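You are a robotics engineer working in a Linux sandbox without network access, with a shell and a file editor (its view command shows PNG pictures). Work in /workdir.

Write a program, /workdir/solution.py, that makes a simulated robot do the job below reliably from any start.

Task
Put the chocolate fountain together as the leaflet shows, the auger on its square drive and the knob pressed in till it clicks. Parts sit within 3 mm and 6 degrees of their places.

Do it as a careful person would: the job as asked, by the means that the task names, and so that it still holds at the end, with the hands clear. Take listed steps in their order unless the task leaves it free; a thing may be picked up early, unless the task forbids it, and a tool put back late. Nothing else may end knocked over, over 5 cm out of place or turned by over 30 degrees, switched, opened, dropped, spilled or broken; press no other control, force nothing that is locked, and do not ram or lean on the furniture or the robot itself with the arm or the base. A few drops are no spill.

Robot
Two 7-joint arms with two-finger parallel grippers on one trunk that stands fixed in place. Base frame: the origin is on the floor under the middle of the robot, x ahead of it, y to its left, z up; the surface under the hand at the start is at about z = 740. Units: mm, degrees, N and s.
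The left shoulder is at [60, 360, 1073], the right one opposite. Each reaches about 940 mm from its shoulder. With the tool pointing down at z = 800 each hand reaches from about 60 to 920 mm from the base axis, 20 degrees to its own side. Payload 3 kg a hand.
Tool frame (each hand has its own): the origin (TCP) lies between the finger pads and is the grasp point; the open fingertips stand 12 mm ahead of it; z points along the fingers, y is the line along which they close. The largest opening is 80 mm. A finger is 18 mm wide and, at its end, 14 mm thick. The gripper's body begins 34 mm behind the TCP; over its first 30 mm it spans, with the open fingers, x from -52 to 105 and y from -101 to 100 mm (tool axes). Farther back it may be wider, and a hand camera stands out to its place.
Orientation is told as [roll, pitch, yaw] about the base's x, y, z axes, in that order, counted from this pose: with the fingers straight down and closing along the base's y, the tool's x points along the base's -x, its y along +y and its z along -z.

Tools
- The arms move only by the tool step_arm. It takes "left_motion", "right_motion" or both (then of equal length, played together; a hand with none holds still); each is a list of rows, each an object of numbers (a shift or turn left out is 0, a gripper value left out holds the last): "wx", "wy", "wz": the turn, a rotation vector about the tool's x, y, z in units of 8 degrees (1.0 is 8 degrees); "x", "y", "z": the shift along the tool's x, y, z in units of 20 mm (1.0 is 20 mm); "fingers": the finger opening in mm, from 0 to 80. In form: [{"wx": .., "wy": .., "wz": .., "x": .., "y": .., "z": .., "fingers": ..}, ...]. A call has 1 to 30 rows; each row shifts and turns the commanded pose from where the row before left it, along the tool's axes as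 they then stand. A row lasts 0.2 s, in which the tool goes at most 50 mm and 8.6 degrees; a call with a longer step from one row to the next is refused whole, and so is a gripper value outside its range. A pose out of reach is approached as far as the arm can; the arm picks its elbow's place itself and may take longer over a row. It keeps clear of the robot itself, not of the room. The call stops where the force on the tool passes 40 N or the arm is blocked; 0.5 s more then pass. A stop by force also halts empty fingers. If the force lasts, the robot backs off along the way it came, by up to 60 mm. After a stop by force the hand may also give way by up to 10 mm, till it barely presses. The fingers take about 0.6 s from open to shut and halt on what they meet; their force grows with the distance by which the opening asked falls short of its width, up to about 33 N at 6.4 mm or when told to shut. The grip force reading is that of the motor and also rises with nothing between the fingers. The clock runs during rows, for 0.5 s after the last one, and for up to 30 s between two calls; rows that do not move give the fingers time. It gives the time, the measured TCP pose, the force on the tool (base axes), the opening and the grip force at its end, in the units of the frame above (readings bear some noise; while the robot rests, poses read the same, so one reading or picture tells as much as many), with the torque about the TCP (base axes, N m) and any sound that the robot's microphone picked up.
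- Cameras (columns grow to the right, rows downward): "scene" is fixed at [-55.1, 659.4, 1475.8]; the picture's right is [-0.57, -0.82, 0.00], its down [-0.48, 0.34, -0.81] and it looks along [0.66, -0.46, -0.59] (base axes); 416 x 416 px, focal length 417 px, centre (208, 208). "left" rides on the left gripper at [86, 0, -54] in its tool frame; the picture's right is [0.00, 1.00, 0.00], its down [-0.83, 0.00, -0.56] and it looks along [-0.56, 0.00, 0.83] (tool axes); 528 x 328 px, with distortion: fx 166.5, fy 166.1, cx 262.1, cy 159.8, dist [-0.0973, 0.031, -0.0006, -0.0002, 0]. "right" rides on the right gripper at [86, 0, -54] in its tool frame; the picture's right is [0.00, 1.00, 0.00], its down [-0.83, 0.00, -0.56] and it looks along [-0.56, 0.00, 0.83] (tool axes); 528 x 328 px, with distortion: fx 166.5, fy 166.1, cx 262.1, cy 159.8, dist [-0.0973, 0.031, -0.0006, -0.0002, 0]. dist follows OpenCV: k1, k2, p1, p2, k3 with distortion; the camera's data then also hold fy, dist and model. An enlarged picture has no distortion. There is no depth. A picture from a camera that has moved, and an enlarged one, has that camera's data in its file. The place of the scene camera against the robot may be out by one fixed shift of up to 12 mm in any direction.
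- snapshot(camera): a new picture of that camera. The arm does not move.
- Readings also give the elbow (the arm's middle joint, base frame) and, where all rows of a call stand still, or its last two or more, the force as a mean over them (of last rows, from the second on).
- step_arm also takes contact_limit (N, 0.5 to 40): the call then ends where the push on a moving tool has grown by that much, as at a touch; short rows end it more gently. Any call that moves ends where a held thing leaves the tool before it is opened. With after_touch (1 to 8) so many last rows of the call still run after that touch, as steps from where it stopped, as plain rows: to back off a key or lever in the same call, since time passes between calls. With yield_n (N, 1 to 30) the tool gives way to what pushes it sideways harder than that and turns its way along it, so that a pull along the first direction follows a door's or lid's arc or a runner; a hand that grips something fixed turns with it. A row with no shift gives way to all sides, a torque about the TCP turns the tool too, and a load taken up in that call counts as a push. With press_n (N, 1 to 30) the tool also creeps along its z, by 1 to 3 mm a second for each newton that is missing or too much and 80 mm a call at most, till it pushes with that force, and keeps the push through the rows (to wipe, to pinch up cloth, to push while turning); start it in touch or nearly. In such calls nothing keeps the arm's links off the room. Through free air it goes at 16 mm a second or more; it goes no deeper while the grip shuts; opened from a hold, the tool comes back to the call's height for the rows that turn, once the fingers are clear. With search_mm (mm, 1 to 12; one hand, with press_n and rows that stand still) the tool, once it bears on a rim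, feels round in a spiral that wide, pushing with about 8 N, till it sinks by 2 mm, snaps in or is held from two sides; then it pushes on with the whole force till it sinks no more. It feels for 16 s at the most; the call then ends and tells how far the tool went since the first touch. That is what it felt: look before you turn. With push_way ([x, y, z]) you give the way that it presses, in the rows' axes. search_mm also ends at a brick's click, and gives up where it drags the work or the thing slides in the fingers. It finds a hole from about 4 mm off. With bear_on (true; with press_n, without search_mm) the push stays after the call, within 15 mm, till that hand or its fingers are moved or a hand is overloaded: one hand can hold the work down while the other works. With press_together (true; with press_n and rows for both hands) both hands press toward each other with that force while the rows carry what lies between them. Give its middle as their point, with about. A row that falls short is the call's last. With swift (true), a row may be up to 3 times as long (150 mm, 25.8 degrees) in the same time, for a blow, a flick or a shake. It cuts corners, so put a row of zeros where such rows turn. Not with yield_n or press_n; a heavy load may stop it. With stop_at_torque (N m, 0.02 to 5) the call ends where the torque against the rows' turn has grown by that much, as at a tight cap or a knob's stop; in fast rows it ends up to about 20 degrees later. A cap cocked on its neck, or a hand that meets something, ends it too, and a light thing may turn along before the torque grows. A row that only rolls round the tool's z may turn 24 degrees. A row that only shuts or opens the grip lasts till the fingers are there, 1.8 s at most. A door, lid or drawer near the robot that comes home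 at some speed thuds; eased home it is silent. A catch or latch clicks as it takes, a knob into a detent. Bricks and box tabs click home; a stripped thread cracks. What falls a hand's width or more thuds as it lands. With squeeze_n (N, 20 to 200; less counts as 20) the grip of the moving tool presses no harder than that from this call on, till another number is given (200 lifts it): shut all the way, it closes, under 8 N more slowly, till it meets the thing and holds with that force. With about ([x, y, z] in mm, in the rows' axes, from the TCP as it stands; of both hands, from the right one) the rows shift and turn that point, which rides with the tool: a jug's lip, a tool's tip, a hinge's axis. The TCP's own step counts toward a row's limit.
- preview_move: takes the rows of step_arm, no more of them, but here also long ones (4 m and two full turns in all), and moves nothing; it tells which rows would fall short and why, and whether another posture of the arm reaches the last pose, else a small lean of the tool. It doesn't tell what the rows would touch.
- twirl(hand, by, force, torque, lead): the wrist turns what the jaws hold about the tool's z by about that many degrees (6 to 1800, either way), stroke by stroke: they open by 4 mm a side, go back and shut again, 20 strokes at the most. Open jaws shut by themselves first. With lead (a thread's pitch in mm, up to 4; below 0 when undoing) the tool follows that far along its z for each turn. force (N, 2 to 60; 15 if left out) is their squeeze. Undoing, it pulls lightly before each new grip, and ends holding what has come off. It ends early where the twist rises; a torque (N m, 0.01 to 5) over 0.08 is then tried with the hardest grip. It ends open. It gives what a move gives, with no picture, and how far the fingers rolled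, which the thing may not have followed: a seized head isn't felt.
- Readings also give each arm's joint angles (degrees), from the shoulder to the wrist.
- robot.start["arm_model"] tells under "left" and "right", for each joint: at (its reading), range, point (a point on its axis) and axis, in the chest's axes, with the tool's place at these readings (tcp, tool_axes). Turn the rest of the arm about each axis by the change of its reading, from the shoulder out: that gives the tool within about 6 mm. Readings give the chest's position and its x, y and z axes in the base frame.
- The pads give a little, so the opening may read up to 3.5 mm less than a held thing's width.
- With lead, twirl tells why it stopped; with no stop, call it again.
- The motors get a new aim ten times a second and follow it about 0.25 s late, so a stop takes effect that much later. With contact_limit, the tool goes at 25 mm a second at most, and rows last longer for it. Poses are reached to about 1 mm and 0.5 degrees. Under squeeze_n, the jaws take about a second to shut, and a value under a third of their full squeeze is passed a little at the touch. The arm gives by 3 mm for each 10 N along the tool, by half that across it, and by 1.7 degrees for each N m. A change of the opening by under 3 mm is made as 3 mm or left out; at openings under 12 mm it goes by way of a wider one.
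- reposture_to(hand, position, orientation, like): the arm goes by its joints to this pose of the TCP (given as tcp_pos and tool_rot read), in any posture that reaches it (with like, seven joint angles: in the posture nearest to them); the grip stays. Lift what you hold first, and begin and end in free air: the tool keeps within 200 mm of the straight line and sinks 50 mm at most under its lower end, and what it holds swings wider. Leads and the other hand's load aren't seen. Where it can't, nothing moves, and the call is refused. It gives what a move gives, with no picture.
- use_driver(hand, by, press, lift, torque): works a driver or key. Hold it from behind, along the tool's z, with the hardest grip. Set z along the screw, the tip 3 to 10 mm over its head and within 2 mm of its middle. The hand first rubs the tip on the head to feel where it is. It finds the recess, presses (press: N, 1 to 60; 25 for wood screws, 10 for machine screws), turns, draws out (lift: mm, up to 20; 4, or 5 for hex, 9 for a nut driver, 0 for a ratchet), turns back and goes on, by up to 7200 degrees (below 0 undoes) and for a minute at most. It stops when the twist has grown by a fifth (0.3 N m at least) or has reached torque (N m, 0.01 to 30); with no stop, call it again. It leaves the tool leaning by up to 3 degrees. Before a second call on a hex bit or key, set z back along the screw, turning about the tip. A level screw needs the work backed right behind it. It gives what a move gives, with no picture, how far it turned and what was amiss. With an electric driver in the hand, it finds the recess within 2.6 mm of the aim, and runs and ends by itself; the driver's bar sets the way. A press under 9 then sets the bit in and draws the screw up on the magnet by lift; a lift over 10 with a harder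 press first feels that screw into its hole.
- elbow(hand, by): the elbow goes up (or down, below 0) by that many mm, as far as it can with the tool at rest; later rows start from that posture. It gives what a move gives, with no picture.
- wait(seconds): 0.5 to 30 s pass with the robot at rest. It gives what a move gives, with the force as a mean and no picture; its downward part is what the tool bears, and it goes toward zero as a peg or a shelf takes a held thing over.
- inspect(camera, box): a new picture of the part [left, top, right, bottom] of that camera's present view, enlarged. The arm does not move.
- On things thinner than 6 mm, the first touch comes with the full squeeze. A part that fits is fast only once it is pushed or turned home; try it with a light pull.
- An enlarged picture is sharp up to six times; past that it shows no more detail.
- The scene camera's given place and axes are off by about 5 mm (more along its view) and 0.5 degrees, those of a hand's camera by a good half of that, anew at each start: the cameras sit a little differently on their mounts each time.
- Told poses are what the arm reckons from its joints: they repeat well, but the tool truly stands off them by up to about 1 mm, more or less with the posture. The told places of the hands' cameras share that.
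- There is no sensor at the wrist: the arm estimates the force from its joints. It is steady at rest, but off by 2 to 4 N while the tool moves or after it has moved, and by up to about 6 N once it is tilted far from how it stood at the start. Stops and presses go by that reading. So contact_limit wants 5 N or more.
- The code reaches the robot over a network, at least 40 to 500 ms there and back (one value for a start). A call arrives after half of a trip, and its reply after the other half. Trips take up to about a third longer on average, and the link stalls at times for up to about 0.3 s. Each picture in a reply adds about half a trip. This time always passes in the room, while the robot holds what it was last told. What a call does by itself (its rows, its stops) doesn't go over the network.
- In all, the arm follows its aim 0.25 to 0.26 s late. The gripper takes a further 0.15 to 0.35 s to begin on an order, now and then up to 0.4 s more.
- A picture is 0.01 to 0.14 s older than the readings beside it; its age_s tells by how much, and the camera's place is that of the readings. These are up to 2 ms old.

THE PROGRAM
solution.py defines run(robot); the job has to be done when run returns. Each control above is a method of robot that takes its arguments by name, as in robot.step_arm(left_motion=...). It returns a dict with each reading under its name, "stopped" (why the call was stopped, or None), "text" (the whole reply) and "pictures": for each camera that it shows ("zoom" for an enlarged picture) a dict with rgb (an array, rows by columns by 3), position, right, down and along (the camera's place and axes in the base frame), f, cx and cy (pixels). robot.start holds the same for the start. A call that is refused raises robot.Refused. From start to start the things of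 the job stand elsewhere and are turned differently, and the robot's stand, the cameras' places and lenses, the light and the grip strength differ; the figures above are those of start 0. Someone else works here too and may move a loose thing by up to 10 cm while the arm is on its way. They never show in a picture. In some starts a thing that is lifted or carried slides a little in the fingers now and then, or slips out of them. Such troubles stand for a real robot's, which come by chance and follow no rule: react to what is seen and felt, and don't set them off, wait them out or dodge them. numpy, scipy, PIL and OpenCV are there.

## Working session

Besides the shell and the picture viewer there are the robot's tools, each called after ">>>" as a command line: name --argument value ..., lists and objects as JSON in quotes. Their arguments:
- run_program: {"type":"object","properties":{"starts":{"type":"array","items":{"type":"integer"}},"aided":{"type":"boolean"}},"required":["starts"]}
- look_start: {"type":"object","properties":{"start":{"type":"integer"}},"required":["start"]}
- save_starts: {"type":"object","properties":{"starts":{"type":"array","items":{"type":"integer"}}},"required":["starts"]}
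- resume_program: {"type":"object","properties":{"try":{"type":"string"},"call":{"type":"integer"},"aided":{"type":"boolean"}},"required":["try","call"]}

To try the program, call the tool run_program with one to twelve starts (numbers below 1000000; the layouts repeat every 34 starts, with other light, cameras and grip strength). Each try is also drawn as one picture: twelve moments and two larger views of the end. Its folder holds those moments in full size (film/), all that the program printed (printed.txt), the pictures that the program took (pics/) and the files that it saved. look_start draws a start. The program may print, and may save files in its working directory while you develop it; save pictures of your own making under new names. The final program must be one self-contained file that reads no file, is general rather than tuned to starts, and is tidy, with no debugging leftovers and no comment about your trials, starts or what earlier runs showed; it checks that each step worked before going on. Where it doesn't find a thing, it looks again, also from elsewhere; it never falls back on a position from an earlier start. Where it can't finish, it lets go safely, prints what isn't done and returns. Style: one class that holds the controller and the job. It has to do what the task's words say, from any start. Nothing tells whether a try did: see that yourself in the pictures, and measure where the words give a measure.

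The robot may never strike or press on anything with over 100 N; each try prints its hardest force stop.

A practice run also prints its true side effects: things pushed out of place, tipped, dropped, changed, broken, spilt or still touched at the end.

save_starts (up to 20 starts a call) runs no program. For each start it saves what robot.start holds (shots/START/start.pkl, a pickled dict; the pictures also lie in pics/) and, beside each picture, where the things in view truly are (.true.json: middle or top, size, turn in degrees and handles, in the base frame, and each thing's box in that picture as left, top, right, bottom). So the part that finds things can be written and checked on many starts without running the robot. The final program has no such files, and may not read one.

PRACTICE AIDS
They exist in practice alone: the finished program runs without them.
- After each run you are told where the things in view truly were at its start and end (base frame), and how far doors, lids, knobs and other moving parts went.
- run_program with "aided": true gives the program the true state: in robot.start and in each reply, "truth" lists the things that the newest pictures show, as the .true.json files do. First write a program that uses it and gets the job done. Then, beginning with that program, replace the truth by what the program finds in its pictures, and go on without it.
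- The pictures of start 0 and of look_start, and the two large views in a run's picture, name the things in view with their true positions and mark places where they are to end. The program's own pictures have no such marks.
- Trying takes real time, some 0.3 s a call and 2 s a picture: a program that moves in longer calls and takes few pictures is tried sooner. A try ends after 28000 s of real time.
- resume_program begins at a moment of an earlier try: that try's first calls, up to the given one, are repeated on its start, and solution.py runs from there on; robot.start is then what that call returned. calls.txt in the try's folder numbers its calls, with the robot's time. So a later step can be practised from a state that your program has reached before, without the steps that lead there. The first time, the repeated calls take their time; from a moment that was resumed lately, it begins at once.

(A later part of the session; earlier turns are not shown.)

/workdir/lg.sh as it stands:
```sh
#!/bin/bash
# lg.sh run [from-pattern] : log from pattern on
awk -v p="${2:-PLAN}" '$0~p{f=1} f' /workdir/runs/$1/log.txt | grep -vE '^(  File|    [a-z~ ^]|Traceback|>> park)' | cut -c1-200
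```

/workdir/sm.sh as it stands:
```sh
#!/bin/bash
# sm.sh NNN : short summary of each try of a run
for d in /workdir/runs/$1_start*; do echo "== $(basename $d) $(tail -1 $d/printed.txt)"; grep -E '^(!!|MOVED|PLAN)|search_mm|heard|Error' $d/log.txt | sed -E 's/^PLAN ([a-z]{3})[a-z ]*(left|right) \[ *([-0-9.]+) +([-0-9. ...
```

>>> run_program --starts '[24,28,31,32]' --aided true

```text
start 24: the program ran to its end; ended at 503 s after 297 calls; force stops 0; side effects: none; picture: runs/052_start24/film.png
truly, at the start (base frame, mm): fountain base middle [604.0, 14.0, 778.0], turned -96.0 degrees; fountain basin middle [611.0, 336.0, 757.0], turned 79.0 degrees; auger middle [753.0, 98.0, 837.0], turned -82.0 degrees; fountain column middle [780.0, -3.0, 824.0], turned 106.0 degrees; large fountain tier middle [598.0, -234.0, 756.0], turned -175.0 degrees; middle fountain tier middle [941.0, -264.0, 756.0], turned -14.0 degrees; small fountain tier middle [744.0, -132.0, 756.0], turned 1.0 degrees; fountain crown middle [774.0, 193.0, 753.0], turned 92.0 degrees; crown knob middle [562.0, 144.0, 751.0], turned 84.0 degrees; auger stand middle [753.0, 98.0, 761.0], turned -82.0 degrees; knob stand middle [765.0, 345.0, 750.0], turned -90.0 degrees
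truly, at the end (base frame, mm): fountain base middle [604.0, 14.0, 778.0], turned -96.0 degrees; fountain basin middle [604.0, 14.0, 807.0], turned 49.0 degrees; auger middle [604.0, 14.0, 869.0], turned -96.0 degrees; fountain column middle [604.0, 14.0, 878.0], turned 107.0 degrees; large fountain tier middle [604.0, 14.0, 850.0], turned -164.0 degrees; middle fountain tier middle [604.0, 14.0, 888.0], turned 80.0 degrees; small fountain tier middle [604.0, 14.0, 924.0], turned 11.0 degrees; fountain crown middle [604.0, 14.0, 966.0], turned 122.0 degrees; crown knob middle [604.0, 14.0, 977.0], turned -124.0 degrees
The fountain is put together.
clock 503 calls 297 cpu 70 stack 9 click True

start 28: the program ran to its end; ended at 463 s after 290 calls; force stops 0; side effects: none; picture: runs/052_start28/film.png
truly, at the start (base frame, mm): fountain base middle [659.0, 21.0, 778.0], turned 70.0 degrees; fountain basin middle [548.0, 257.0, 757.0], turned -172.0 degrees; auger middle [793.0, 268.0, 837.0], turned -93.0 degrees; fountain column middle [853.0, -118.0, 824.0], turned -80.0 degrees; large fountain tier middle [615.0, -187.0, 756.0], turned 174.0 degrees; middle fountain tier middle [894.0, -304.0, 756.0], turned -46.0 degrees; small fountain tier middle [540.0, -383.0, 756.0], turned 43.0 degrees; fountain crown middle [857.0, -10.0, 753.0], turned 89.0 degrees; crown knob middle [694.0, 399.0, 751.0], turned -91.0 degrees; auger stand middle [793.0, 268.0, 761.0], turned -93.0 degrees; knob stand middle [815.0, 395.0, 750.0], turned -90.0 degrees
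truly, at the end (base frame, mm): fountain base middle [659.0, 21.0, 778.0], turned 70.0 degrees; fountain basin middle [659.0, 21.0, 807.0], turned 158.0 degrees; auger middle [659.0, 21.0, 869.0], turned -109.0 degrees; fountain column middle [659.0, 22.0, 878.0], turned -110.0 degrees; large fountain tier middle [659.0, 21.0, 850.0], turned 158.0 degrees; middle fountain tier middle [659.0, 21.0, 888.0], turned 46.0 degrees; small fountain tier middle [659.0, 22.0, 924.0], turned -3.0 degrees; fountain crown middle [659.0, 23.0, 966.0], turned 44.0 degrees; crown knob middle [659.0, 23.0, 977.0], turned 91.0 degrees
MOVED basin call 80
Trouble: the basin isn't where it was
The fountain is put together.
clock 462 calls 290 cpu 66 stack 9 click True

start 31: the program ran to its end; ended at 543 s after 301 calls; force stops 0; side effects: none; picture: runs/052_start31/film.png
truly, at the start (base frame, mm): fountain base middle [630.0, 33.0, 778.0], turned -99.0 degrees; fountain basin middle [493.0, 292.0, 757.0], turned 170.0 degrees; auger middle [787.0, 134.0, 837.0], turned -98.0 degrees; fountain column middle [776.0, -107.0, 824.0], turned 67.0 degrees; large fountain tier middle [492.0, -208.0, 756.0], turned 108.0 degrees; middle fountain tier middle [921.0, -129.0, 756.0], turned 127.0 degrees; small fountain tier middle [766.0, -299.0, 756.0], turned -154.0 degrees; fountain crown middle [797.0, 232.0, 753.0], turned -79.0 degrees; crown knob middle [797.0, 17.0, 751.0], turned -82.0 degrees; auger stand middle [787.0, 134.0, 761.0], turned -98.0 degrees; knob stand middle [765.0, 345.0, 750.0], turned -90.0 degrees; leaflet middle [954.0, 270.0, 873.0], turned -90.0 degrees
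truly, at the end (base frame, mm): fountain base middle [630.0, 33.0, 778.0], turned -99.0 degrees; fountain basin middle [630.0, 33.0, 807.0], turned -160.0 degrees; auger middle [630.0, 33.0, 869.0], turned -97.0 degrees; fountain column middle [630.0, 33.0, 878.0], turned 83.0 degrees; large fountain tier middle [630.0, 33.0, 850.0], turned 138.0 degrees; middle fountain tier middle [630.0, 33.0, 888.0], turned -128.0 degrees; small fountain tier middle [630.0, 34.0, 924.0], turned -124.0 degrees; fountain crown middle [630.0, 33.0, 966.0], turned -139.0 degrees; crown knob middle [630.0, 33.0, 977.0], turned -56.0 degrees
The fountain is put together.
clock 543 calls 301 cpu 78 stack 9 click True

start 32: the program ran to its end; ended at 686 s after 411 calls; force stops 0; side effects: none; picture: runs/052_start32/film.png
truly, at the start (base frame, mm): fountain base middle [650.0, 36.0, 778.0], turned 1.0 degrees; fountain basin middle [591.0, 306.0, 757.0], turned -145.0 degrees; auger middle [783.0, 179.0, 837.0], turned -82.0 degrees; fountain column middle [794.0, -415.0, 824.0], turned -112.0 degrees; large fountain tier middle [575.0, -194.0, 756.0], turned -83.0 degrees; middle fountain tier middle [799.0, -160.0, 756.0], turned -76.0 degrees; small fountain tier middle [546.0, -412.0, 756.0], turned 167.0 degrees; fountain crown middle [845.0, 5.0, 753.0], turned -63.0 degrees; crown knob middle [810.0, 396.0, 751.0], turned -7.0 degrees; auger stand middle [783.0, 179.0, 761.0], turned -82.0 degrees; knob stand middle [807.0, 353.0, 750.0], turned -94.0 degrees
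truly, at the end (base frame, mm): fountain base middle [650.0, 36.0, 778.0], turned 1.0 degrees; fountain basin middle [651.0, 36.0, 807.0], turned -175.0 degrees; fountain column middle [651.0, 37.0, 878.0], turned -82.0 degrees; large fountain tier middle [652.0, 37.0, 850.0], turned -36.0 degrees; middle fountain tier middle [651.0, 37.0, 888.0], turned -61.0 degrees; small fountain tier middle [650.0, 37.0, 924.0], turned 151.0 degrees; fountain crown middle [651.0, 36.0, 966.0], turned -167.0 degrees; crown knob middle [651.0, 36.0, 977.0], turned 101.0 degrees
Trouble: the large tier slipped out of the fingers
Trouble: the small tier slipped out of the fingers
MOVED knob call 290
MOVED knob call 291
Trouble: the knob slipped out of the fingers
Trouble: the knob isn't seen to sit home
The fountain is put together.
clock 686 calls 411 cpu 112 stack 9 click True
```

```bash
cd /workdir && ./sm.sh 052; ./lg.sh 052_start32 'fit knob' | grep -vE 'seek' | cut -c1-120 | grep -E '^(>>|!!|PLAN|MOVED|LOW)|STOP|heard' ; tail -30 runs/052_start32/replies.txt | grep -i heard | cut -c1-300
```

```text
== 052_start24 clock 503 calls 297 cpu 70 stack 9 click True
bas:L p10. g38; aug:L p0. g25; col:R p-12. g43; lar:R p15. g42; mid:R p-39. g7; sma:R p0. g24; cro:L p0. g20; kno:L p42. g20; kno:R p45. g16; 
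   #288 t491 r n2 [ 605.3   16.6 1008.3] [-0.4 -0.3 89.6] F [-1.9 -0.7 20. ] w 0.0 J [ 38  23  -4  97   2  60 -56] dE [-3  4  0]   heard: snap
== 052_start28 clock 462 calls 290 cpu 66 stack 9 click True
cro:L p-33. g4; 
MOVED basin [548.0, 257.0, 757.0] -> [569.0, 309.0, 757.0] last seen at call 79 now 80
!! fit the basin isn't where it was
bas:L p10. g38; aug:L p0. g54; col:R p-24. g43; lar:L p-12. g22; mid:R p-24. g31; sma:R p15. g42; cro:L p15. g35; kno:L p45. g16; 
   #285 t454 l n2 [ 659.3   21.8 1009. ] [  0.6  -0.4 -88.1] F [-3.7  2.3 18.4] w 0.0 J [ 18  28  14  90  -8  63 -54] dE [13 21 -2]   heard: snap
== 052_start31 clock 543 calls 301 cpu 78 stack 9 click True
kno:L p-12. g19; bas:R p-10. g38; aug:L p0. g46; col:R p0. g42; lar:L p0. g41; mid:R p-39. g4; mid:L p0. g41; sma:R p0. g41; cro:L p0. g14; kno:R p45. g16; 
   #295 t533 r n2 [ 631.4   34.5 1008.4] [-0.1 -0.2 89.7] F [ 0.1 -2.  15.5] w 0.0 J [ 41  29  -8  87   4  64 -58] dE [-8 12  0]   heard: snap
== 052_start32 clock 686 calls 411 cpu 112 stack 9 click True
cro:R p30. g15; bas:L p10. g38; aug:L p0. g52; col:R p0. g42; lar:L p0. g41; 
!! pick the large tier slipped out of the fingers
lar:L p0. g41; mid:R p0. g36; sma:R p15. g42; 
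   #225 t373 r n19 [ 549.3 -268.4 1018.9] [ 0.2 15.  43.8] F [ 0.6 -2.  -1.1] w 0.0 J [ 13   2   0 122  -8  69 -27] dE [0 0 0]  STOP stopped in row 7 
!! put the small tier slipped out of the fingers
sma:R p15. g42; cro:L p15. g33; 
MOVED knob [809.0, 396.0, 751.0] -> [810.0, 404.0, 751.0] last seen at call 289 now 290
MOVED knob [810.0, 404.0, 751.0] -> [811.0, 409.0, 751.0] last seen at call 290 now 291
kno:L p-12. g3; 
!! set_down the knob slipped out of the fingers
kno:L p45. g12; 
   #357 t598 l n3 [651.2  50.1 998.7] [  0.5 -54.6 -90.1] F [-3.4 -1.6  2.4] w 32.4 J [  -4   23   24  110   62   49 -116] dE [11 37 -2]   heard: thud
!! check the knob isn't seen to sit home
kno:R p45. g16; 
   #405 t676 r n2 [ 651.3   38.5 1008.1] [-0.4 -0.3 90.6] F [-2.3 -2.3 18.5] w 0.0 J [ 36  32  -3  82   2  66 -57] dE [-2  5  0]   heard: snap
>> fit knob
>> shift knob
>> drag knob
MOVED knob [809.0, 396.0, 751.0] -> [810.0, 404.0, 751.0] last seen at call 289 now 290
MOVED knob [810.0, 404.0, 751.0] -> [811.0, 409.0, 751.0] last seen at call 290 now 291
>> shift knob
PLAN knob left [807.1 414.5 760.9   8.  -12.  -67.2] merit -17 gap 3 39
>> pick
>> set_down left
!! set_down the knob slipped out of the fingers
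>> fit knob
>> survey
PLAN knob left [680.6 416.8 756.8   0.   45.  -83.9] merit 27 gap 12 22
>> pick
>> put left
LOW knob slide 2 height 8.0 False
LOW knob slide 2 height 1.7 True
>> press_knob left
>> check left knob
!! check the knob isn't seen to sit home
>> fit knob
>> survey
PLAN knob right [ 451.6 -140.6  756.8   -0.    45.    -7.9] merit 33 gap 16 22
>> pick
>> put right
LOW knob slide 2 height 2.6 True
>> press_knob right
>> check right knob
>> check right knob
#405 ['stopped', 'text', 'clock', 'chest position', 'chest axes', 'heard', 'truth', 'pictures']clock: 676.3 right joints allow a turn about the tool's z of: [190.0, -160.0] heard: snap
```

View /workdir/runs/052_start32/film.png

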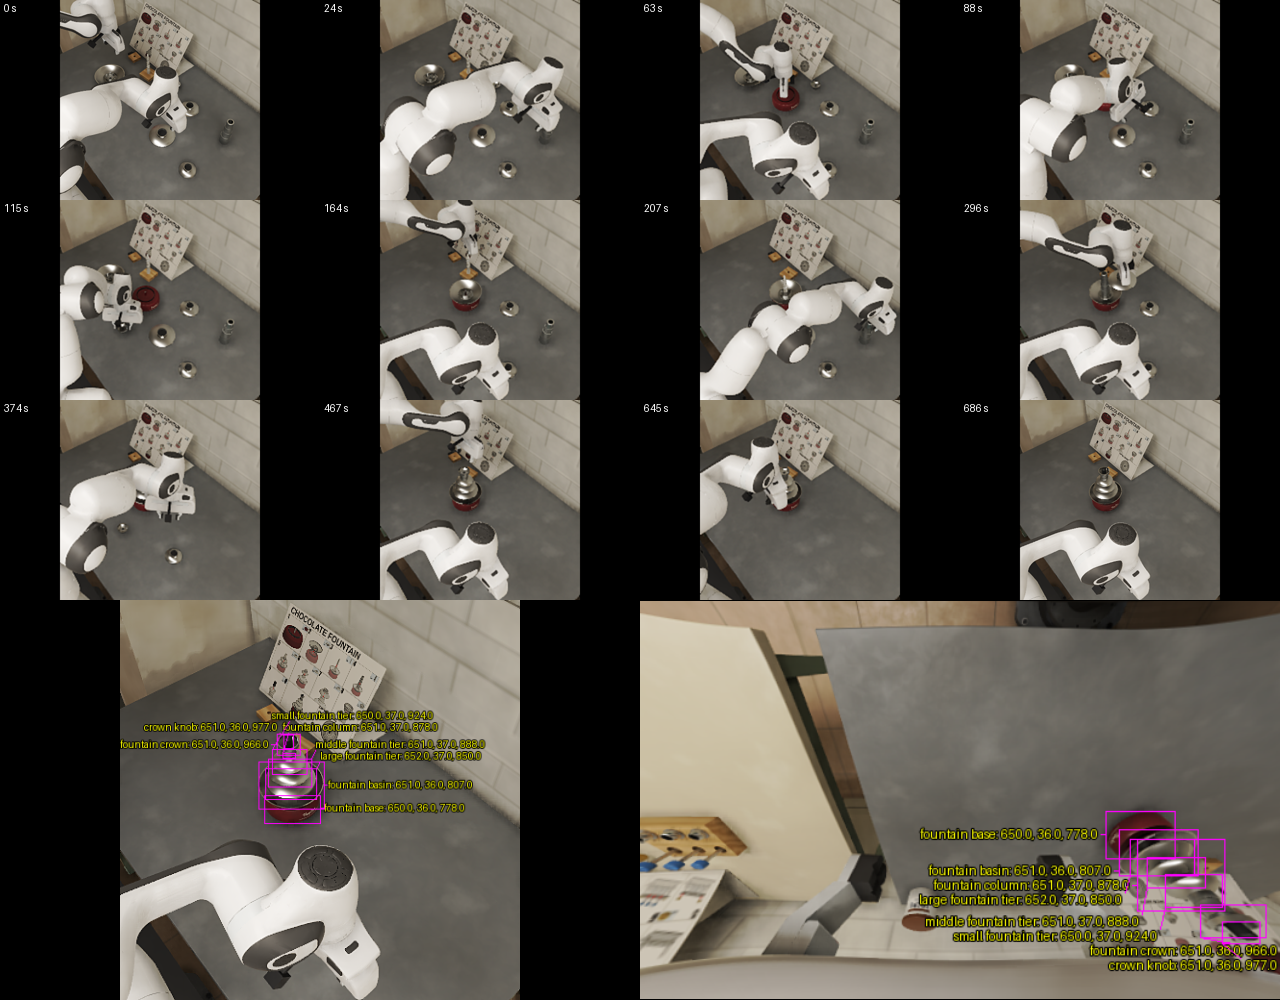

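```bash
cd /workdir && awk '/#34[3-9] |#35[0-9] |#36[0-2] |LOW knob/' runs/052_start32/log.txt | sed -E 's/ J \[.*dE \[[^]]*\]//' | cut -c1-190; ls runs/052_start32/pics | tail -40 | tr '\n' ' '
```

```text
   #343 t578 l n10 [ 680.8  415.8 1039.8] [  0.1   0.1 -85.2] F [-0.4  0.2  0.9] w 20.6  
   #344 t581 l n13 [ 651.8   79.3 1040.2] [  1.1 -44.3 -90.3] F [-1.2 -0.4  2.1] w 20.6  
  #345 seek crown l q0.78 [651.8  37.7 953.1] lean 0.0 yaw -104.9 d [ 0.5  1.1 -0.3] truth d[-0.2  1.7  0.6] yaw -168.0 tilt 0 0.5s
   #346 t583 l n3 [ 651.8   45.3 1040.8] [  1.1 -44.2 -90.9] F [-2.5 -0.4  2. ] w 20.4  
  #347 seek knob l q0.66 [652.3  36.4 999.7] lean 5.5 yaw 90.1 d [ 0.6 -1.4 -3.3] truth d[ 0.2 -4.4 -0.9] yaw 148.0 tilt 1 0.6s
   #348 t585 l n3 [ 652.2   50.1 1026.2] [  0.7 -49.6 -90.2] F [-2.5 -0.7  1.8] w 20.4  
   #349 t586 l n2 [ 651.3   51.  1026. ] [  0.7 -49.6 -90.2] F [-2.1 -1.3  2.5] w 20.4  
   #350 t587 l n2 [ 651.3   50.9 1025.9] [  0.7 -49.6 -90.2] F [-2.1 -1.3  2.5] w 20.4  
   #351 t588 l n2 [ 651.9   50.2 1026.9] [  0.7 -49.6 -90.2] F [-2.7 -1.4  1.7] w 20.4  
   #352 t591 l n11 [ 651.6   49.7 1005.5] [  0.7 -49.5 -90.2] F [-1.6 -2.5  4.6] w 20.4 {'contact_limit': 7} STOP stopped in row 10  the force on the tool changed by as much as 
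LOW knob slide 2 height 8.0 False
   #353 t592 l n3 [ 651.8   50.4 1026. ] [  0.7 -49.6 -90.2] F [-2.9 -2.3  1.6] w 20.4  
   #354 t593 l n2 [ 651.9   50.  1026. ] [  1.1 -54.9 -90.5] F [-4.4 -1.6  1.6] w 20.4  
   #355 t594 l n2 [ 651.1   50.6 1026. ] [  1.1 -54.8 -90.5] F [-3.3 -1.8  1.4] w 20.4  
   #356 t597 l n11 [651.1  50.  998.7] [  0.5 -54.6 -90.1] F [-3.6 -2.   2.2] w 20.4 {'contact_limit': 7} 
LOW knob slide 2 height 1.7 True
   #357 t598 l n3 [651.2  50.1 998.7] [  0.5 -54.6 -90.1] F [-3.4 -1.6  2.4] w 32.4   heard: thud
   #358 t600 l n4 [ 651.4   50.6 1043.8] [  0.5 -54.6 -90. ] F [-2.2 -2.   2.2] w 32.4  
   #359 t601 l n3 [ 651.4   50.5 1043.7] [  0.5 -54.6 -90. ] F [-2.1 -2.   2.2] w 79.7  
   #360 t604 l n9 [ 652.    37.3 1051.8] [  0.2  -0.1 -90.2] F [ 0.1  0.3 -1.2] w 79.7  
  #361 seek knob l q0.18 [655.7  37.9 955.3] lean 0.8 yaw 90.5 d [ 3.9  0.3 -2.1] truth d[220.4 175.8 223.8] yaw 82.0 tilt 90 0.2s
   #362 t606 l n3 [ 651.6   38.  1066.4] [ -0.1   0.2 -78.4] F [0.4 0.5 0.1] w 79.7  
LOW knob slide 2 height 2.6 True
383_zoom.json 383_zoom.png 387_zoom.json 387_zoom.png 391_zoom.json 391_zoom.png 393_zoom.json 393_zoom.png 407_zoom.json 407_zoom.png 409_zoom.json 409_zoom.png 410_zoom.json 410_zoom.png 413_zoom.json 413_zoom.png 414_zoom.json 414_zoom.png 416_zoom.json 416_zoom.png 417_zoom.json 417_zoom.png 419_left.json 419_left.png 420_zoom.json 420_zoom.png 423_zoom.json 423_zoom.png 426_zoom.json 426_zoom.png 430_zoom.json 430_zoom.png 434_zoom.json 434_zoom.png 435_zoom.json 435_zoom.png 442_zoom.json 442_zoom.png 458_zoom.json 458_zoom.png 
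```

```bash
cd /workdir && cat > t_kst.py <<'EOF'
import glob,re
for f in sorted(glob.glob('runs/0[2-5]*_start*/log.txt')):
    L=open(f).read().splitlines(); out=[]; input_=False; seeks=[]
    for l in L:
        if l.startswith('>> put'): seeks=[]
        m=re.search(r'seek knob \w q([\d.]+) \[.*?\] lean ([\d.]+).*truth d\[(.*?)\] yaw \S+ tilt (\S+)',l)
        if m: seeks.append(f"q{m[1]} l{m[2]}/{m[4]} d{' '.join(m[3].split())}")
        if l.startswith('LOW knob'):
            out.append(' | '.join(seeks)+' => '+' '.join(l.split()[5:])); seeks=[]
    if out and 'q' in out[0]: print(f[5:-8],' ;; '.join(out)[:200])
EOF
python3 t_kst.py | tail -70; cat src/c_vis.py
```

```text
022_start18 q0.75 l89.4/89 d0.7 1.1 0.7 | q0.88 l0.2/1 d-0.5 1.8 -0.3 => 1.6 True
022_start52 q0.78 l88.9/89 d-0.3 1.6 0.4 | q0.78 l2.1/1 d-0.5 0.8 0.3 => 1.8 True
023_start54 q0.72 l89.4/90 d0.7 -1. -1.9 | q0.82 l1.5/1 d-0.3 -0.4 0.5 => 2.0 True
023_start55 q0.83 l82.0/80 d0.2 0.7 -0.6 | q0.87 l0.7/2 d-0.1 0.4 0.5 => 1.4 True
023_start56 q0.97 l88.9/90 d1.2 -0.5 -0.1 | q0.88 l0.4/1 d0.2 -0.2 0.6 => 2.5 True
023_start68 q0.89 l89.3/90 d0.7 0.7 -0.1 | q0.91 l0.8/1 d-0.5 0.9 -0.5 => 2.3 True
025_start70 q0.80 l89.6/90 d0.5 0.8 -1.2 | q0.85 l1.1/1 d0.2 0.2 -0.2 => 1.1 True
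025_start71 q0.87 l89.2/90 d0.1 0.6 0.4 | q0.86 l0.7/1 d0.8 1.7 0.2 => 1.7 True
025_start72 q0.89 l88.8/90 d-0.6 0.9 -0. | q0.88 l0.3/1 d-0.4 0.3 -0.3 => 1.8 True
025_start74 q0.85 l90.5/90 d0.3 1.6 -0.1 | q0.71 l10.1/1 d0.2 0.9 -0.8 => 2.9 True
025_start75 q0.80 l89.6/90 d0.5 -0.2 -0.4 | q0.86 l0.5/1 d0.2 1.1 0.3 => 2.5 True
025_start76 q0.87 l89.4/90 d0.1 1.8 -0.4 | q0.92 l0.5/1 d0.8 0.1 -0.9 => 1.3 True
025_start77 q0.87 l89.6/90 d-0.4 -0.3 0.2 | q0.86 l1.1/0 d-0.4 0.7 -0.3 => 1.2 True
025_start89 q0.88 l89.5/90 d0.3 0.1 -0.5 | q0.90 l0.6/1 d0.4 -0.4 0.1 => 1.0 True
025_start91 q0.90 l90.1/90 d0.3 0.2 0.1 | q0.88 l0.6/0 d-0. -0.6 0.1 => 1.0 True
027_start78 q0.84 l88.5/90 d0.8 0.9 -0.1 | q0.82 l0.5/2 d0.1 0.2 0.2 => 1.5 True
027_start79 q0.92 l90.9/90 d-0.4 -0.1 -0.9 | q0.90 l0.6/1 d-0.4 1. 0.2 => 7.4 False ;;  => 1.5 True
027_start81 q0.87 l89.7/90 d0.3 -0.7 -0.3 | q0.90 l0.9/1 d-0.8 -0.5 0.7 => 1.3 True
027_start82 q0.83 l90.5/90 d-0.4 1.7 0.3 | q0.78 l1.7/0 d-0.3 -3.7 -1.5 => 7.9 False ;;  => 2.0 True
027_start83 q0.77 l89.3/90 d-0.3 -1. -0.5 | q0.84 l0.8/1 d-0.1 -0.6 0.1 => 0.7 True
028_start102 q0.89 l88.5/90 d0.2 0.2 -0.2 | q0.96 l1.2/2 d0.1 -0.6 0. => 2.3 True
028_start103 q0.78 l88.9/90 d0.2 0.6 -0.1 | q0.81 l2.0/2 d-0.4 -3.2 -0.9 => 8.5 False ;;  => 2.0 True
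028_start104 q0.64 l90.1/90 d-0. -0.8 -2.6 | q0.83 l1.7/1 d0. 0.2 -0.2 => 1.5 True
028_start105 q0.84 l89.4/90 d0.1 0.6 -0.6 | q0.98 l0.8/1 d0.8 0.9 -0.3 => 2.8 True
028_start106 q0.88 l89.2/90 d0.3 1.1 0.5 | q0.96 l0.7/1 d-0.2 -0.4 -0.7 => 2.1 True
028_start107 q0.82 l89.1/90 d1.9 -0.1 -0.4 | q0.94 l1.1/1 d-0.1 -1.3 0.1 => 2.5 True
028_start84 q0.87 l89.7/90 d1.7 -0.4 -0.4 | q0.90 l0.2/0 d0.7 0.2 -0.2 => 2.7 True
028_start85 q0.83 l89.0/90 d-0.5 -0.2 -0.2 | q0.94 l0.8/1 d-1.1 0.6 0. => 2.3 True
028_start86 q0.82 l89.2/90 d-1.7 -2.2 0.2 | q0.89 l0.6/1 d-1. -0.3 -0.1 => 1.6 True
028_start87 q0.87 l90.0/90 d1.5 0.5 -0.1 | q0.92 l0.8/1 d0.6 -1.2 0.3 => 2.6 True
028_start88 q0.92 l89.1/90 d0.5 0.6 -0.1 | q0.98 l0.9/1 d0.9 -1.2 0.3 => 2.0 True
028_start90 q0.80 l90.2/90 d0.1 -1.1 -0.5 | q0.86 l0.8/1 d0.6 0.2 -0.2 => 2.7 True
029_start108 q0.87 l89.2/90 d1.1 -0.4 -0.1 | q0.96 l0.7/1 d0.5 -0.5 -0.5 => 1.6 True
029_start109 q0.89 l90.9/90 d-0.6 1.6 -1. | q0.85 l0.1/1 d0.6 -0.6 -0.4 => 1.8 True
029_start112 q0.94 l89.6/90 d0.7 0.8 0.3 | q0.85 l1.3/1 d0.2 0.6 -0.3 => 1.7 True
029_start113 q0.84 l88.6/90 d0.6 1.4 0.1 | q0.88 l1.1/2 d0.4 0.9 -0. => 2.4 True
029_start114 q0.86 l90.5/90 d-0. 0.5 -0.3 | q0.98 l1.1/1 d0.6 1.4 0. => 1.1 True
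029_start116 q0.86 l89.0/90 d-0.5 -0.8 0.2 | q0.94 l2.6/3 d-0.4 -0.2 0.1 => 2.4 True
029_start117 q0.75 l91.9/90 d-1. -0.7 -1.1 | q0.72 l0.2/3 d-0.3 -4.6 -0.2 => 8.0 False ;;  => 8.1 False ;;  => 8.2 False ;;  => 0.9 True
029_start118 q0.84 l89.3/90 d0.2 -0.8 -0.4 | q0.88 l0.1/1 d-0.5 -0.8 -0.1 => 1.9 True
029_start119 q0.76 l88.7/90 d0.5 -0.8 1. | q0.84 l1.1/2 d1.5 -0.1 0.3 => 0.8 True
040_start110 q0.94 l89.3/90 d1.3 -0.6 -0.1 | q0.89 l1.9/1 d0.6 -0.5 0.2 => 0.6 True
041_start120 q0.92 l88.6/90 d-0.4 -0.2 0.5 | q0.92 l1.1/1 d-0.5 -2.2 -0.2 => 1.9 True
041_start121 q0.91 l89.5/90 d0.8 0.8 -0.1 | q0.84 l1.2/1 d0.6 -0.8 -0.6 => 2.1 True
041_start122 q0.89 l89.2/90 d-0.5 0.6 0.2 | q0.88 l0.5/1 d0.3 -0.6 -0.1 => 2.4 True
041_start123 q0.84 l90.0/90 d0.1 1.4 0.6 | q0.90 l0.8/1 d0.4 0.5 0.3 => 2.8 True
041_start124 q0.89 l89.6/90 d1.8 -0. -0.2 | q0.84 l0.4/1 d0.1 1.2 0.6 => 2.6 True
041_start125 q0.98 l87.9/90 d0. 1.5 0.5 | q0.88 l0.9/2 d0.4 0.9 0.4 => 1.5 True
041_start136 q0.88 l88.7/90 d0.5 -0.3 0.3 | q0.96 l0.4/1 d-1. 0.3 -0.3 => 1.6 True
041_start137 q0.88 l89.4/90 d-0.5 0.1 0.5 | q0.91 l2.5/3 d-0.7 -0.1 0.6 => 0.9 True
041_start138 q0.79 l88.6/90 d-0.3 -0.6 0.8 | q0.86 l0.4/1 d0.5 -0.5 0.5 => 2.4 True
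041_start140 q0.90 l89.4/90 d0.5 0.7 0.1 | q0.78 l2.3/1 d-1.1 -3.1 0.2 => 9.4 False ;;  => 2.4 True
041_start141 q0.97 l88.9/90 d0.6 1.4 0.3 | q0.92 l0.5/1 d-0. 0.4 0.3 => 2.7 True
044_start142 q1.00 l88.8/90 d0.1 0.7 -0.1 | q0.96 l1.1/1 d0.3 -0.8 -0.7 => 0.6 True
044_start143 q0.88 l90.2/90 d-0.1 -0.3 -1. | q1.00 l2.2/0 d0.4 -1.2 -0.2 => 2.7 True
044_start144 q0.81 l87.9/90 d0.7 0.7 0.2 | q0.81 l0.9/3 d0.5 0.3 0.3 => 0.6 True
044_start145 q0.82 l89.4/90 d0.1 -0.7 0.7 | q0.86 l1.0/0 d-0.4 0.2 0.2 => 1.2 True
044_start146 q0.98 l88.6/89 d-0.6 0.7 0.4 | q0.79 l3.9/1 d0.6 -2.9 0.3 => 8.4 False ;;  => 2.1 True
044_start147 q0.87 l91.4/90 d0.6 -0.3 -0.5 | q0.90 l0.9/1 d-0.2 1.6 0.9 => 1.8 True
044_start148 q0.94 l89.6/90 d0.5 -0.1 -0.4 | q0.94 l0.6/1 d-0.3 -0.3 0.6 => 2.3 True
044_start149 q0.71 l88.8/90 d1.5 -0.6 -0.2 | q0.78 l0.5/3 d0.8 -0.5 0.7 => 0.8 True
044_start150 q0.89 l88.0/90 d-0.6 -1. 0.2 | q0.90 l2.0/2 d0.7 -0.7 0.3 => 8.2 False ;;  => 0.2 True
044_start151 q0.83 l88.9/90 d-0.7 -0.2 -1. | q0.84 l0.4/1 d-0.2 0.4 0. => 1.7 True
044_start152 q0.82 l90.4/90 d0.9 0.2 -0.3 | q0.86 l0.2/1 d-0.2 -0.2 -0. => 1.6 True
044_start153 q0.83 l89.5/90 d0.4 -0. 0.5 | q0.90 l0.2/1 d-0.2 0.7 0.7 => 1.3 True
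051_start32 q0.86 l90.7/90 d0.7 -0.4 -1. | q0.96 l1.1/1 d-0. 0.1 -0.2 => 1.9 True
052_start24 q0.86 l90.2/90 d0. -0.7 -0.7 | q0.89 l0.2/1 d0.6 1.4 0.2 => 1.3 True
052_start28 q0.92 l89.3/90 d1.1 0.8 -0.3 | q0.88 l0.9/1 d0.8 -0.2 -0.3 => 1.7 True
052_start31 q0.84 l89.7/90 d0.3 -0.1 0.7 | q0.86 l0.2/1 d0.2 0.1 0.6 => 0.8 True
052_start32 q0.81 l89.3/90 d-0.3 -0.5 -1.1 | q0.66 l5.5/1 d0.2 -4.4 -0.9 => 8.0 False ;;  => 1.7 True ;; q0.79 l89.8/90 d-0.6 -0.7 -0. | q0.77 l1.6/1 d-0.5 1.5 -0. => 2.6 True
    # ---- pictures ----

    @staticmethod
    def camera_frame(picture):
        u, _, vt = np.linalg.svd(np.stack([picture[axis] for axis in ("right", "down", "along")], 1))
        frame = frame_at(picture["position"])
        frame[:3, :3] = u @ vt
        return frame

    @staticmethod
    def project(view, points):
        x, y, z = np.moveaxis(local(view["frame"], points), -1, 0)
        z = np.maximum(z, 1.0)
        x, y = x / z, y / z
        if view.get("dist") is not None:
            k1, k2, p1, p2, _ = view["dist"]
            square = np.minimum(x * x + y * y, 6.0)
            bulge = 1 + square * (k1 + k2 * square)
            x, y = (x * bulge + 2 * p1 * x * y + p2 * (square + 2 * x * x),
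                    y * bulge + 2 * p2 * x * y + p1 * (square + 2 * y * y))
        return np.stack([view["cx"] - 0.5 + view["f"] * x, view["cy"] - 0.5 + view.get("fy", view["f"]) * y], -1)

    def develop(self, hand, picture):
        """A picture with its true camera frame and its colour gradients."""
        told = self.camera_frame(picture)
        view = dict(picture, told=told, frame=told @ self.trim[hand], hand=hand,
                    tool=self.tool(hand), opening=self.opening(hand))
        view["tone"] = 16 * np.sqrt(picture["rgb"].astype(np.float32) + 4)
        smooth = cv2.GaussianBlur(view["tone"], (0, 0), 1.0)
        view["slope"] = [cv2.Sobel(smooth, cv2.CV_32F, dx, 1 - dx) / 8 for dx in (1, 0)]
        view["noise"] = max(0.8, 3 * float(np.median(np.abs(view["slope"][0]))))
        return view

    def wide_view(self, hand):
        return self.develop(hand, self.robot.snapshot(camera=hand)["pictures"][hand])

    def close_view(self, hand, points, margin):
        """An enlarged picture that holds the points and margin mm around them, or None."""
        lens = self.lens_at(hand, self.pose(hand))
        around = np.vstack([np.eye(3)[:2], -np.eye(3)[:2]]) * margin
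        pixels = self.project(lens, (points[:, None] + around).reshape(-1, 3))
        size = np.array(lens["rgb"].shape[1::-1])
        middle = (pixels.min(0) + pixels.max(0)) / 2
        half = np.maximum(np.ptp(pixels, axis=0) / 2 + 2, size / 12)
        low, high = np.clip(middle - half, 0, size).astype(int), np.clip(middle + half, 0, size).astype(int)
        if (high - low).min() < 20:
            return None
        reply = self.robot.inspect(camera=hand, box=[int(v) for v in (*low, *high)])
        return self.develop(hand, reply["pictures"]["zoom"])

    def outline(self, name, eye):
        """A thing's edges from an eye in its frame: rows of point, tangent, outward step and colour."""
        def edge(points, outward, colour):
            outward, colour = (np.broadcast_to(v, points.shape) for v in (outward, colour))
            return np.hstack([points, unit(np.gradient(points, axis=0)), outward, colour])

        if name == "leaflet":
            slope = np.array([np.tan(LEAFLET_LEAN), 0, 1]) * LEAFLET_TOP
            ends = np.array([[0, -LEAFLET_HALF, 1], [0, LEAFLET_HALF, 1]])
            return np.vstack([edge(np.linspace(*ends, 22), [-1, 0, 0], BRIGHT_IN)] +
                             [edge(np.linspace(end, end + 0.3 * slope, 16), unit(end), BRIGHT_IN) for end in ends])
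        shape, edges = SHAPES[name], []
        bearing, away = np.arctan2(eye[1], eye[0]), np.hypot(eye[0], eye[1])

        def spokes(turn):
            return np.stack([np.cos(turn), np.sin(turn), np.zeros_like(turn)], -1)

        for radius, z, colour in shape.get("rings", []) + (shape.get("under", []) if eye[2] < 0.6 * away else []):
            out = spokes(np.linspace(0, 2 * np.pi, int(np.clip(2.5 * radius, 28, 72)), endpoint=False))
            edges.append(edge(radius * out + z * UP, out, colour))
        for half, z, colour in shape.get("squares", ()):
            for out in spokes(np.arange(4) * np.pi / 2):
                across = np.linspace(-0.85, 0.85, 14)[:, None] * np.cross(UP, out)
                edges.append(edge(half * (out + across) + z * UP, out, colour))
        for radius, low, high, colour in shape.get("walls", ()):
            if away > 1.2 * radius:
                heights = np.linspace(low + 1, high - 1, int(np.clip((high - low) / 1.3, 6, 16)))[:, None]
                for out in spokes(bearing + np.array([-1, 1]) * np.arccos(radius / away)):
                    edges.append(edge(radius * out + heights * UP, out, colour))
        if "flight" in shape:
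            radius, top, lead = shape["flight"]
            turn = np.radians(np.arange(-2460, 0, 12.0))
            flight = edge(radius * spokes(turn) + (top + lead * turn[:, None] / (2 * np.pi)) * UP, spokes(turn), ANY)
            edges.append(flight[np.abs(np.cos(turn - bearing)) < 0.6])
        edges = np.vstack(edges)
        return self.silhouette(name, edges, eye) if "silhouette" in shape else edges

    def silhouette(self, name, edges, eye):
        """Those edges that have the thing on one side only, with its colour against the ground."""
        rays = unit(edges[:, :3] - eye)
        side = unit(np.cross(rays, edges[:, 3:6]))
        line = edges[:, None, :3] + np.arange(-45, 45, 1.0)[:, None] * rays[:, None]
        plus, minus = (self.distance(name, np.eye(4), line + step * side[:, None]).min(1) for step in (1, -1))
        edges[:, 6:9], edges[:, 9:] = side * np.sign(plus - minus)[:, None], SHAPES[name]["silhouette"]
        return edges[np.maximum(plus, minus) > 0.7]

    def in_sight(self, view, points, solids):
        """Which points neither the solids nor the hand's own fingers hide."""
        rays = view["frame"][:3, 3] - points
        steps = np.r_[np.arange(1.2, 30, 1.2), np.arange(30, 260, 3.0)]
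        length = np.linalg.norm(rays, axis=1, keepdims=True)
        samples = points[:, None] + rays[:, None] * np.minimum(steps / length, 0.9)[..., None]
        clear = np.ones(len(points), bool)
        for name, frame in solids.items():
            clear &= self.distance(name, frame, samples).min(1) > -0.45
        near = points[:, None] + rays[:, None] * (1 - np.minimum(np.arange(60, 150, 3.0) / length, 1))[..., None]
        x, y, z = np.moveaxis(local(view["tool"], near), -1, 0)
        side = np.abs(y) - view["opening"] / 2
        finger = (np.abs(x) < 11) & (z < 13.5) & (side > np.where(z > -9, -1, 6)) & (side < np.where(z > -9, 16, 28))
        palm = (np.abs(x) < 22) & (z < -33) & (np.abs(y) < 105)
        pixels = self.project(view, points)
        inside = ((pixels > 4) & (pixels < np.array(view["rgb"].shape[1::-1]) - 5)).all(1)
        return clear & inside & ~(finger | palm).any(1)

    def solids(self, view, name, frame):
        """The thing at this frame, with all else that could stand before it."""
        solids = {other: at for other, at in self.place.items() if other in self.stack or not self.astray(other)}
        if name in self.stack and name in solids:
            shift = (frame - solids[name])[:3, 3] * [1, 1, 0]
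            solids.update({other: shifted(solids[other], shift) for other in self.stack})
        if view["hand"] in self.held:
            load, grip = self.load(view["hand"])
            solids[load] = view["tool"] @ grip
        solids[name] = frame
        if name == "leaflet":
            del solids[name]
        eye, middle = view["frame"][:2, 3], frame[:2, 3]
        reach = np.linalg.norm(eye - middle) + 170
        return {other: at for other, at in solids.items() if other == "leaflet"
                or np.linalg.norm(at[:2, 3] - eye) + np.linalg.norm(at[:2, 3] - middle) < reach + 90}

    def edges(self, name, frame, view):
        """The visible edge points with pixel, outward normal in the picture and colour."""
        rows = self.outline(name, local(frame, view["frame"][:3, 3]))
        points = carry(frame, rows[:, :3])
        keep = self.in_sight(view, points, self.solids(view, name, frame))
        rows, points = rows[keep], points[keep]
        pixels = self.project(view, points)
        tangent, outward = (self.project(view, points + 0.1 * rows[:, k:k + 3] @ frame[:3, :3].T) - pixels
                            for k in (3, 6))
        normals = unit(tangent[:, ::-1] * [1, -1])
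        normals *= np.where((normals * outward).sum(1, keepdims=True) < 0, -1, 1)
        return points, pixels, normals, rows[:, 9:]

    @staticmethod
    def contrast(view, pixels, normals, colours):
        """How strongly the picture changes across each edge at the pixels (samples, edges, 2)."""
        spots = np.ascontiguousarray(pixels, np.float32)
        dx, dy = (cv2.remap(slope, spots, None, cv2.INTER_LINEAR) for slope in view["slope"])
        nx, ny, colours = (v.astype(np.float32) for v in (normals[:, :1], normals[:, 1:], colours))
        across, along = dx * nx + dy * ny, dx * ny - dy * nx
        strength = np.where(colours.any(1), (across * colours).sum(-1), np.sqrt((across ** 2).mean(-1)))
        return np.maximum(strength - 0.7 * np.sqrt((along ** 2).mean(-1)), 0)

    def scan(self, name, view, frame, shifts):
        """How well the thing's edges match at each shift of the frame, from 0 to 1."""
        points, _, normals, colours = self.edges(name, frame, view)
        if not len(points):
            return np.zeros(len(shifts))
        keep = slice(None, None, 1 + len(points) // 110)
        pixels = self.project(view, points[keep] + shifts[:, None])
        strength = self.contrast(view, pixels, normals[keep], colours[keep])
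        return (strength / (strength + 3 * view["noise"])).sum(1) / max(strength.shape[1], 25)

    def refine(self, name, view, frame, freedom, pivot=None):
        """Draw the frame onto the edges; gives it with the share of edge points that were met.

        freedom is how far it may be off, along and about its own axes or those of the frame pivot.
        """
        pivot = frame if pivot is None else pivot
        first, change, prior = frame, np.zeros(6), np.diag(1 / np.square(freedom))
        for window in (5.0, 3.5, 2.5, 2.5, 2.5):
            points, pixels, normals, colours = self.edges(name, frame, view)
            if len(points) < 12:
                return first, 0.0
            pull = np.stack([((self.project(view, points + 0.1 * axis) - pixels) * normals).sum(1) * 10
                             for axis in pivot[:3, :3].T], 1)
            scale = max(1.0, 0.25 * float(np.median(np.linalg.norm(pull, axis=1))))
            steps = np.linspace(-window, window, 41)
            strength = self.contrast(view, pixels + scale * steps[:, None, None] * normals, normals, colours)
            peak = (strength >= np.roll(strength, 1, 0)) & (strength > np.roll(strength, -1, 0))
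            peak[[0, -1]] = False
            worth = peak * strength * np.exp(-(steps[:, None] / window) ** 2)
            found = worth.max(0) > view["noise"]
            if found.sum() < 12:
                return first, 0.0
            misses = steps[worth.argmax(0)][found]
            slopes = np.hstack([pull, np.radians(np.cross(local(pivot, points), pull))])[found] / scale
            step = np.zeros(6)
            for _ in range(6):
                weight = 40 / len(misses) / (1 + ((misses - slopes @ step) / (0.3 * window)) ** 2) ** 2
                step = np.linalg.solve(slopes.T @ (weight[:, None] * slopes) + prior,
                                       slopes.T @ (weight * misses) - prior @ change)
            change += step
            frame = pivot @ frame_at(change[:3], *change[:2:-1]) @ np.linalg.inv(pivot) @ first
        return frame, (np.abs(misses) < 1.1).sum() / max(len(points), 40)

    def seek(self, name, view, frames, reach, freedom, axes=None, pivot=None, stiffness=0.0):
        """The best fit within reach of any of the frames, searching along two axes (x and y if None).

        stiffness is what each degree counts against a fit that leans from the middle one of the frames.
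        """
        def merit(fit):
            match = self.scan(name, view, fit[0], np.zeros((1, 3)))[0]
            return match + 0.3 * fit[1] - stiffness * lean(np.linalg.inv(frames[len(frames) // 2]) @ fit[0])

        eye, axes = view["frame"][:3, 3], np.eye(3)[:2] if axes is None else axes
        ray = carry(frames[0], self.outline(name, local(frames[0], eye))[:, :3].mean(0)) - eye
        stride = max(2.2 * np.linalg.norm(ray) / view["f"], reach / 28)
        line = np.arange(-(reach // stride), reach // stride + 1) * stride
        shifts = np.array(list(itertools.product(line, line))) @ axes
        scores = np.array([self.scan(name, view, frame, shifts) for frame in frames])
        starts = [shifted(frames[k], shifts[scores[k].argmax()]) for k in np.argsort(-scores.max(1))[:6]]
        fits = [self.refine(name, view, frame, freedom, pivot) for frame in starts + [frames[len(frames) // 2]]]
        if min(freedom[:3]) > 1:
            best = max(fits, key=merit)[0]
            fits += [self.refine(name, view, shifted(best, depth * unit(ray)), freedom, pivot)
                     for depth in (-4, -2, 2, 4)]
        return max(fits, key=merit)

    def support(self, name, frame, view):
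        """How much of a thing's outline is met, counting only the direction in which that is least."""
        _, pixels, normals, colours = self.edges(name, frame, view)
        around = pixels + np.array([-1.5, 0, 1.5])[:, None, None] * normals
        met = normals[self.contrast(view, around, normals, colours).max(0) > view["noise"]]
        return np.linalg.eigvalsh(met.T @ met)[0] / len(self.outline(name, local(frame, view["frame"][:3, 3])))

    def darkness(self, name, frame, view):
        """The share of a thing's outline that is in sight and has it darker than all around."""
        points, pixels, normals, _ = self.edges(name, frame, view)
        if len(points) < 12:
            return 0.0
        per_mm = view["f"] / np.linalg.norm(points.mean(0) - view["frame"][:3, 3])
        grey = cv2.GaussianBlur(view["rgb"].mean(2).astype(np.float32), (0, 0), 0.5 * per_mm)
        inside, outside = (cv2.remap(grey, np.float32(pixels + step * per_mm * normals)[None], None,
                                     cv2.INTER_LINEAR, borderMode=cv2.BORDER_REPLICATE)[0] for step in (-2, 4))
        dark = (inside < 0.9 * outside) & (inside < 0.8 * np.median(outside))
        return dark.sum() / len(self.outline(name, local(frame, view["frame"][:3, 3])))

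    def sweep(self, name, view, level, tilt):
        """Frames level mm over the table at which a wide picture shows the thing's marks, best first."""
        shape, cell = (LYING if 0 < tilt < 180 else SHAPES)[name], 2.0
        length = shape.get("length", 0)
        yaws = range(0, 180, 6) if length else [0]
        axes = np.arange(250, 1120, cell), view["frame"][1, 3] + np.arange(-400, 400, cell)
        grid = np.stack(np.meshgrid(*axes, indexing="ij"), -1)
        size = grid.shape[:2]
        total = np.zeros((len(yaws), *size), np.float32)
        for radius, z, colour in shape.get("marks", ()):
            height = TABLE + level + (height_of(name) - z if tilt == 180 else z)
            pixels = self.project(view, np.dstack([grid, np.full(size, height)]))
            plane = cv2.remap(view["tone"], np.float32(pixels), None, cv2.INTER_LINEAR, borderMode=cv2.BORDER_REPLICATE)
            plane = plane @ np.float32(colour if any(colour) else DARK_IN)
            plane = cv2.GaussianBlur(plane, (0, 0), shape.get("blur", 1.5) / cell)
            dx, dy = (cv2.Sobel(plane, cv2.CV_32F, 1 - k, k) / 8 for k in (1, 0))
            for (layer, yaw), step in itertools.product(zip(total, yaws), range(24)):
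                turn = np.radians(yaw + 90 + 180 * step if length else 15 * step)
                c, s = np.float32([np.cos(turn), np.sin(turn)])
                across = dx * c + dy * s if any(colour) else np.abs(dx * c + dy * s)
                strength = np.maximum(across - 0.5 * np.abs(dx * s - dy * c), 0)
                x, y = (radius * np.array([c, s]) + length * (step / 23 - 0.5) * np.array([-s, c])) / cell
                layer += cv2.warpAffine(strength / (strength + 3), np.float32([[1, 0, -y], [0, 1, -x]]), size[::-1])
        best = total.max(0) / (24 * len(shape.get("marks", [0])))
        peaks = np.argwhere((best == cv2.dilate(best, np.ones((21, 21), np.uint8))) & (best > 0.3))
        return [shifted(resting(name, grid[i, j], yaws[total[:, i, j].argmax()], tilt), level * UP)
                for i, j in sorted(peaks, key=lambda peak: -best[tuple(peak)])]
```

```bash
cd /workdir && cat t_knob3.py | head -40; cat t_refit.py | head -40; ls runs/052_start32 | head; head -3 runs/052_start32/calls.txt; grep -c . runs/052_start32/calls.txt
```

```text
from t_refit import *
import sys
E=[]
for d,e in entries('runs/0[01][0-9]*',['knob']):
    t=e['truth']
    if t.get('tilt',0)<80 or any(h['name']=='knob' for h in e['held'].values()) or len(e['frames'])<5 or t['centre'][2]>760: continue
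    m=middle_of('knob',e['frames'][0])
    E.append((d,e,m,np.abs(m-t['centre'])[:2].max()<e['reach']+1))
print(len(E),sum(x[3] for x in E))
base=dict(SHAPES['knob']); c=ctl(0)
def test(label,neg=False,**ch):
    SHAPES['knob']=dict(base,**ch); out=[]; Q=[]; t0=time.time(); N=[]
    for d,e,m,pos in E:
        if not pos and not neg: continue
        v=restore(c,e); frames=[resting('knob',m,y) for y in SHAPES['knob']['turns']]
        F,q=c.seek('knob',v,frames,e['reach'],e['freedom']); dk=c.darkness('knob',F,v)
        err=np.linalg.norm((middle_of('knob',F)-e['truth']['centre'])[:2])
        if pos:
            Q.append((q,dk,err))
            if err>(3 if e['freedom'][2]<1 else 6) or q<.55 or dk<.65: out.append(f"{d[5:8]}_{d.split('start')[1]}#{e['n']} q{q:.2f} d{dk:.2f} e{err:.1f}")
        elif q>.3 and dk>.4: N.append(f"{d[5:8]}_{d.split('start')[1]}#{e['n']} q{q:.2f} d{dk:.2f}")
    Q=np.array(Q); print(label,Q.mean(0),f'{time.time()-t0:.0f}s',', '.join(out),'NEG',N,flush=True)
if __name__=='__main__':
    test('old')
    test('t6',turns=range(0,360,6))
    test('dark',silhouette=DARK_IN)
    test('dark t6',silhouette=DARK_IN,turns=range(0,360,6))
# refit logged measurements of given names with the present source; print error to truth
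from ov import *
import sys
def entries(pattern,names):
    for d in sorted(glob.glob(pattern)):
        if not os.path.exists(d+'/log.pkl'): continue
        for e in logviews(d)['log']:
            if e['name'] in names and e['truth'] and e['file']: yield d,e
def refit(c,e):
    v=restore(c,e); F,q=c.seek(e['name'],v,e['frames'],e['reach'],e['freedom'],**e['k']); return v,F,q
if __name__=='__main__':
    c=ctl(0)
    E=[(d,e) for d,e in entries('runs/016*',['large tier','middle tier','small tier']) if np.linalg.norm(middle_of(e['name'],e['frames'][len(e['frames'])//2])-e['truth']['centre'])<14]
    res={}
    for var in ('old','walls','walls+foot','walls+foot+rim','walls+rim'):
        for n,(b,r) in {'large tier':(23,68),'middle tier':(20,56),'small tier':(17,44)}.items():
            s=tier_shape(b,r); col=b+3.5; s['rings']=[(b,32,DARK_IN),(col,32,ANY)]; s['walls']=[]
            if 'walls' in var: s['walls']=[(col,19,32,ANY)]
            if 'foot' in var: s['rings'].append((col,19,ANY))
            if 'rim' in var: s['rings'].append((r,0.5,ANY))
            SHAPES[n]=s
        for d,e in E:
            v,F,q=refit(c,e); err=middle_of(e['name'],F)-e['truth']['centre']
            res.setdefault((d[-6:],e['n'],e['name'][:3],'H' if e['held'] else ('C' if F[2,3]>800 else 'T'),round(Rotation.from_matrix((v['tool']@DOWN)[:3,:3]).as_euler('xyz',degrees=True)[1])),[]).append(f"q{q:.2f} {np.hypot(*err[:2]):4.1f} {err[2]:4.1f} l{lean(F):3.1f}")
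    for k,v in res.items(): print(*k,'|',' | '.join(v))
calls.txt
film
film.png
log.pkl
log.txt
pics
printed.txt
replies.txt
solution.py
1 1.8 s step_arm
2 1.9 s snapshot
3 2.3 s inspect
411
```

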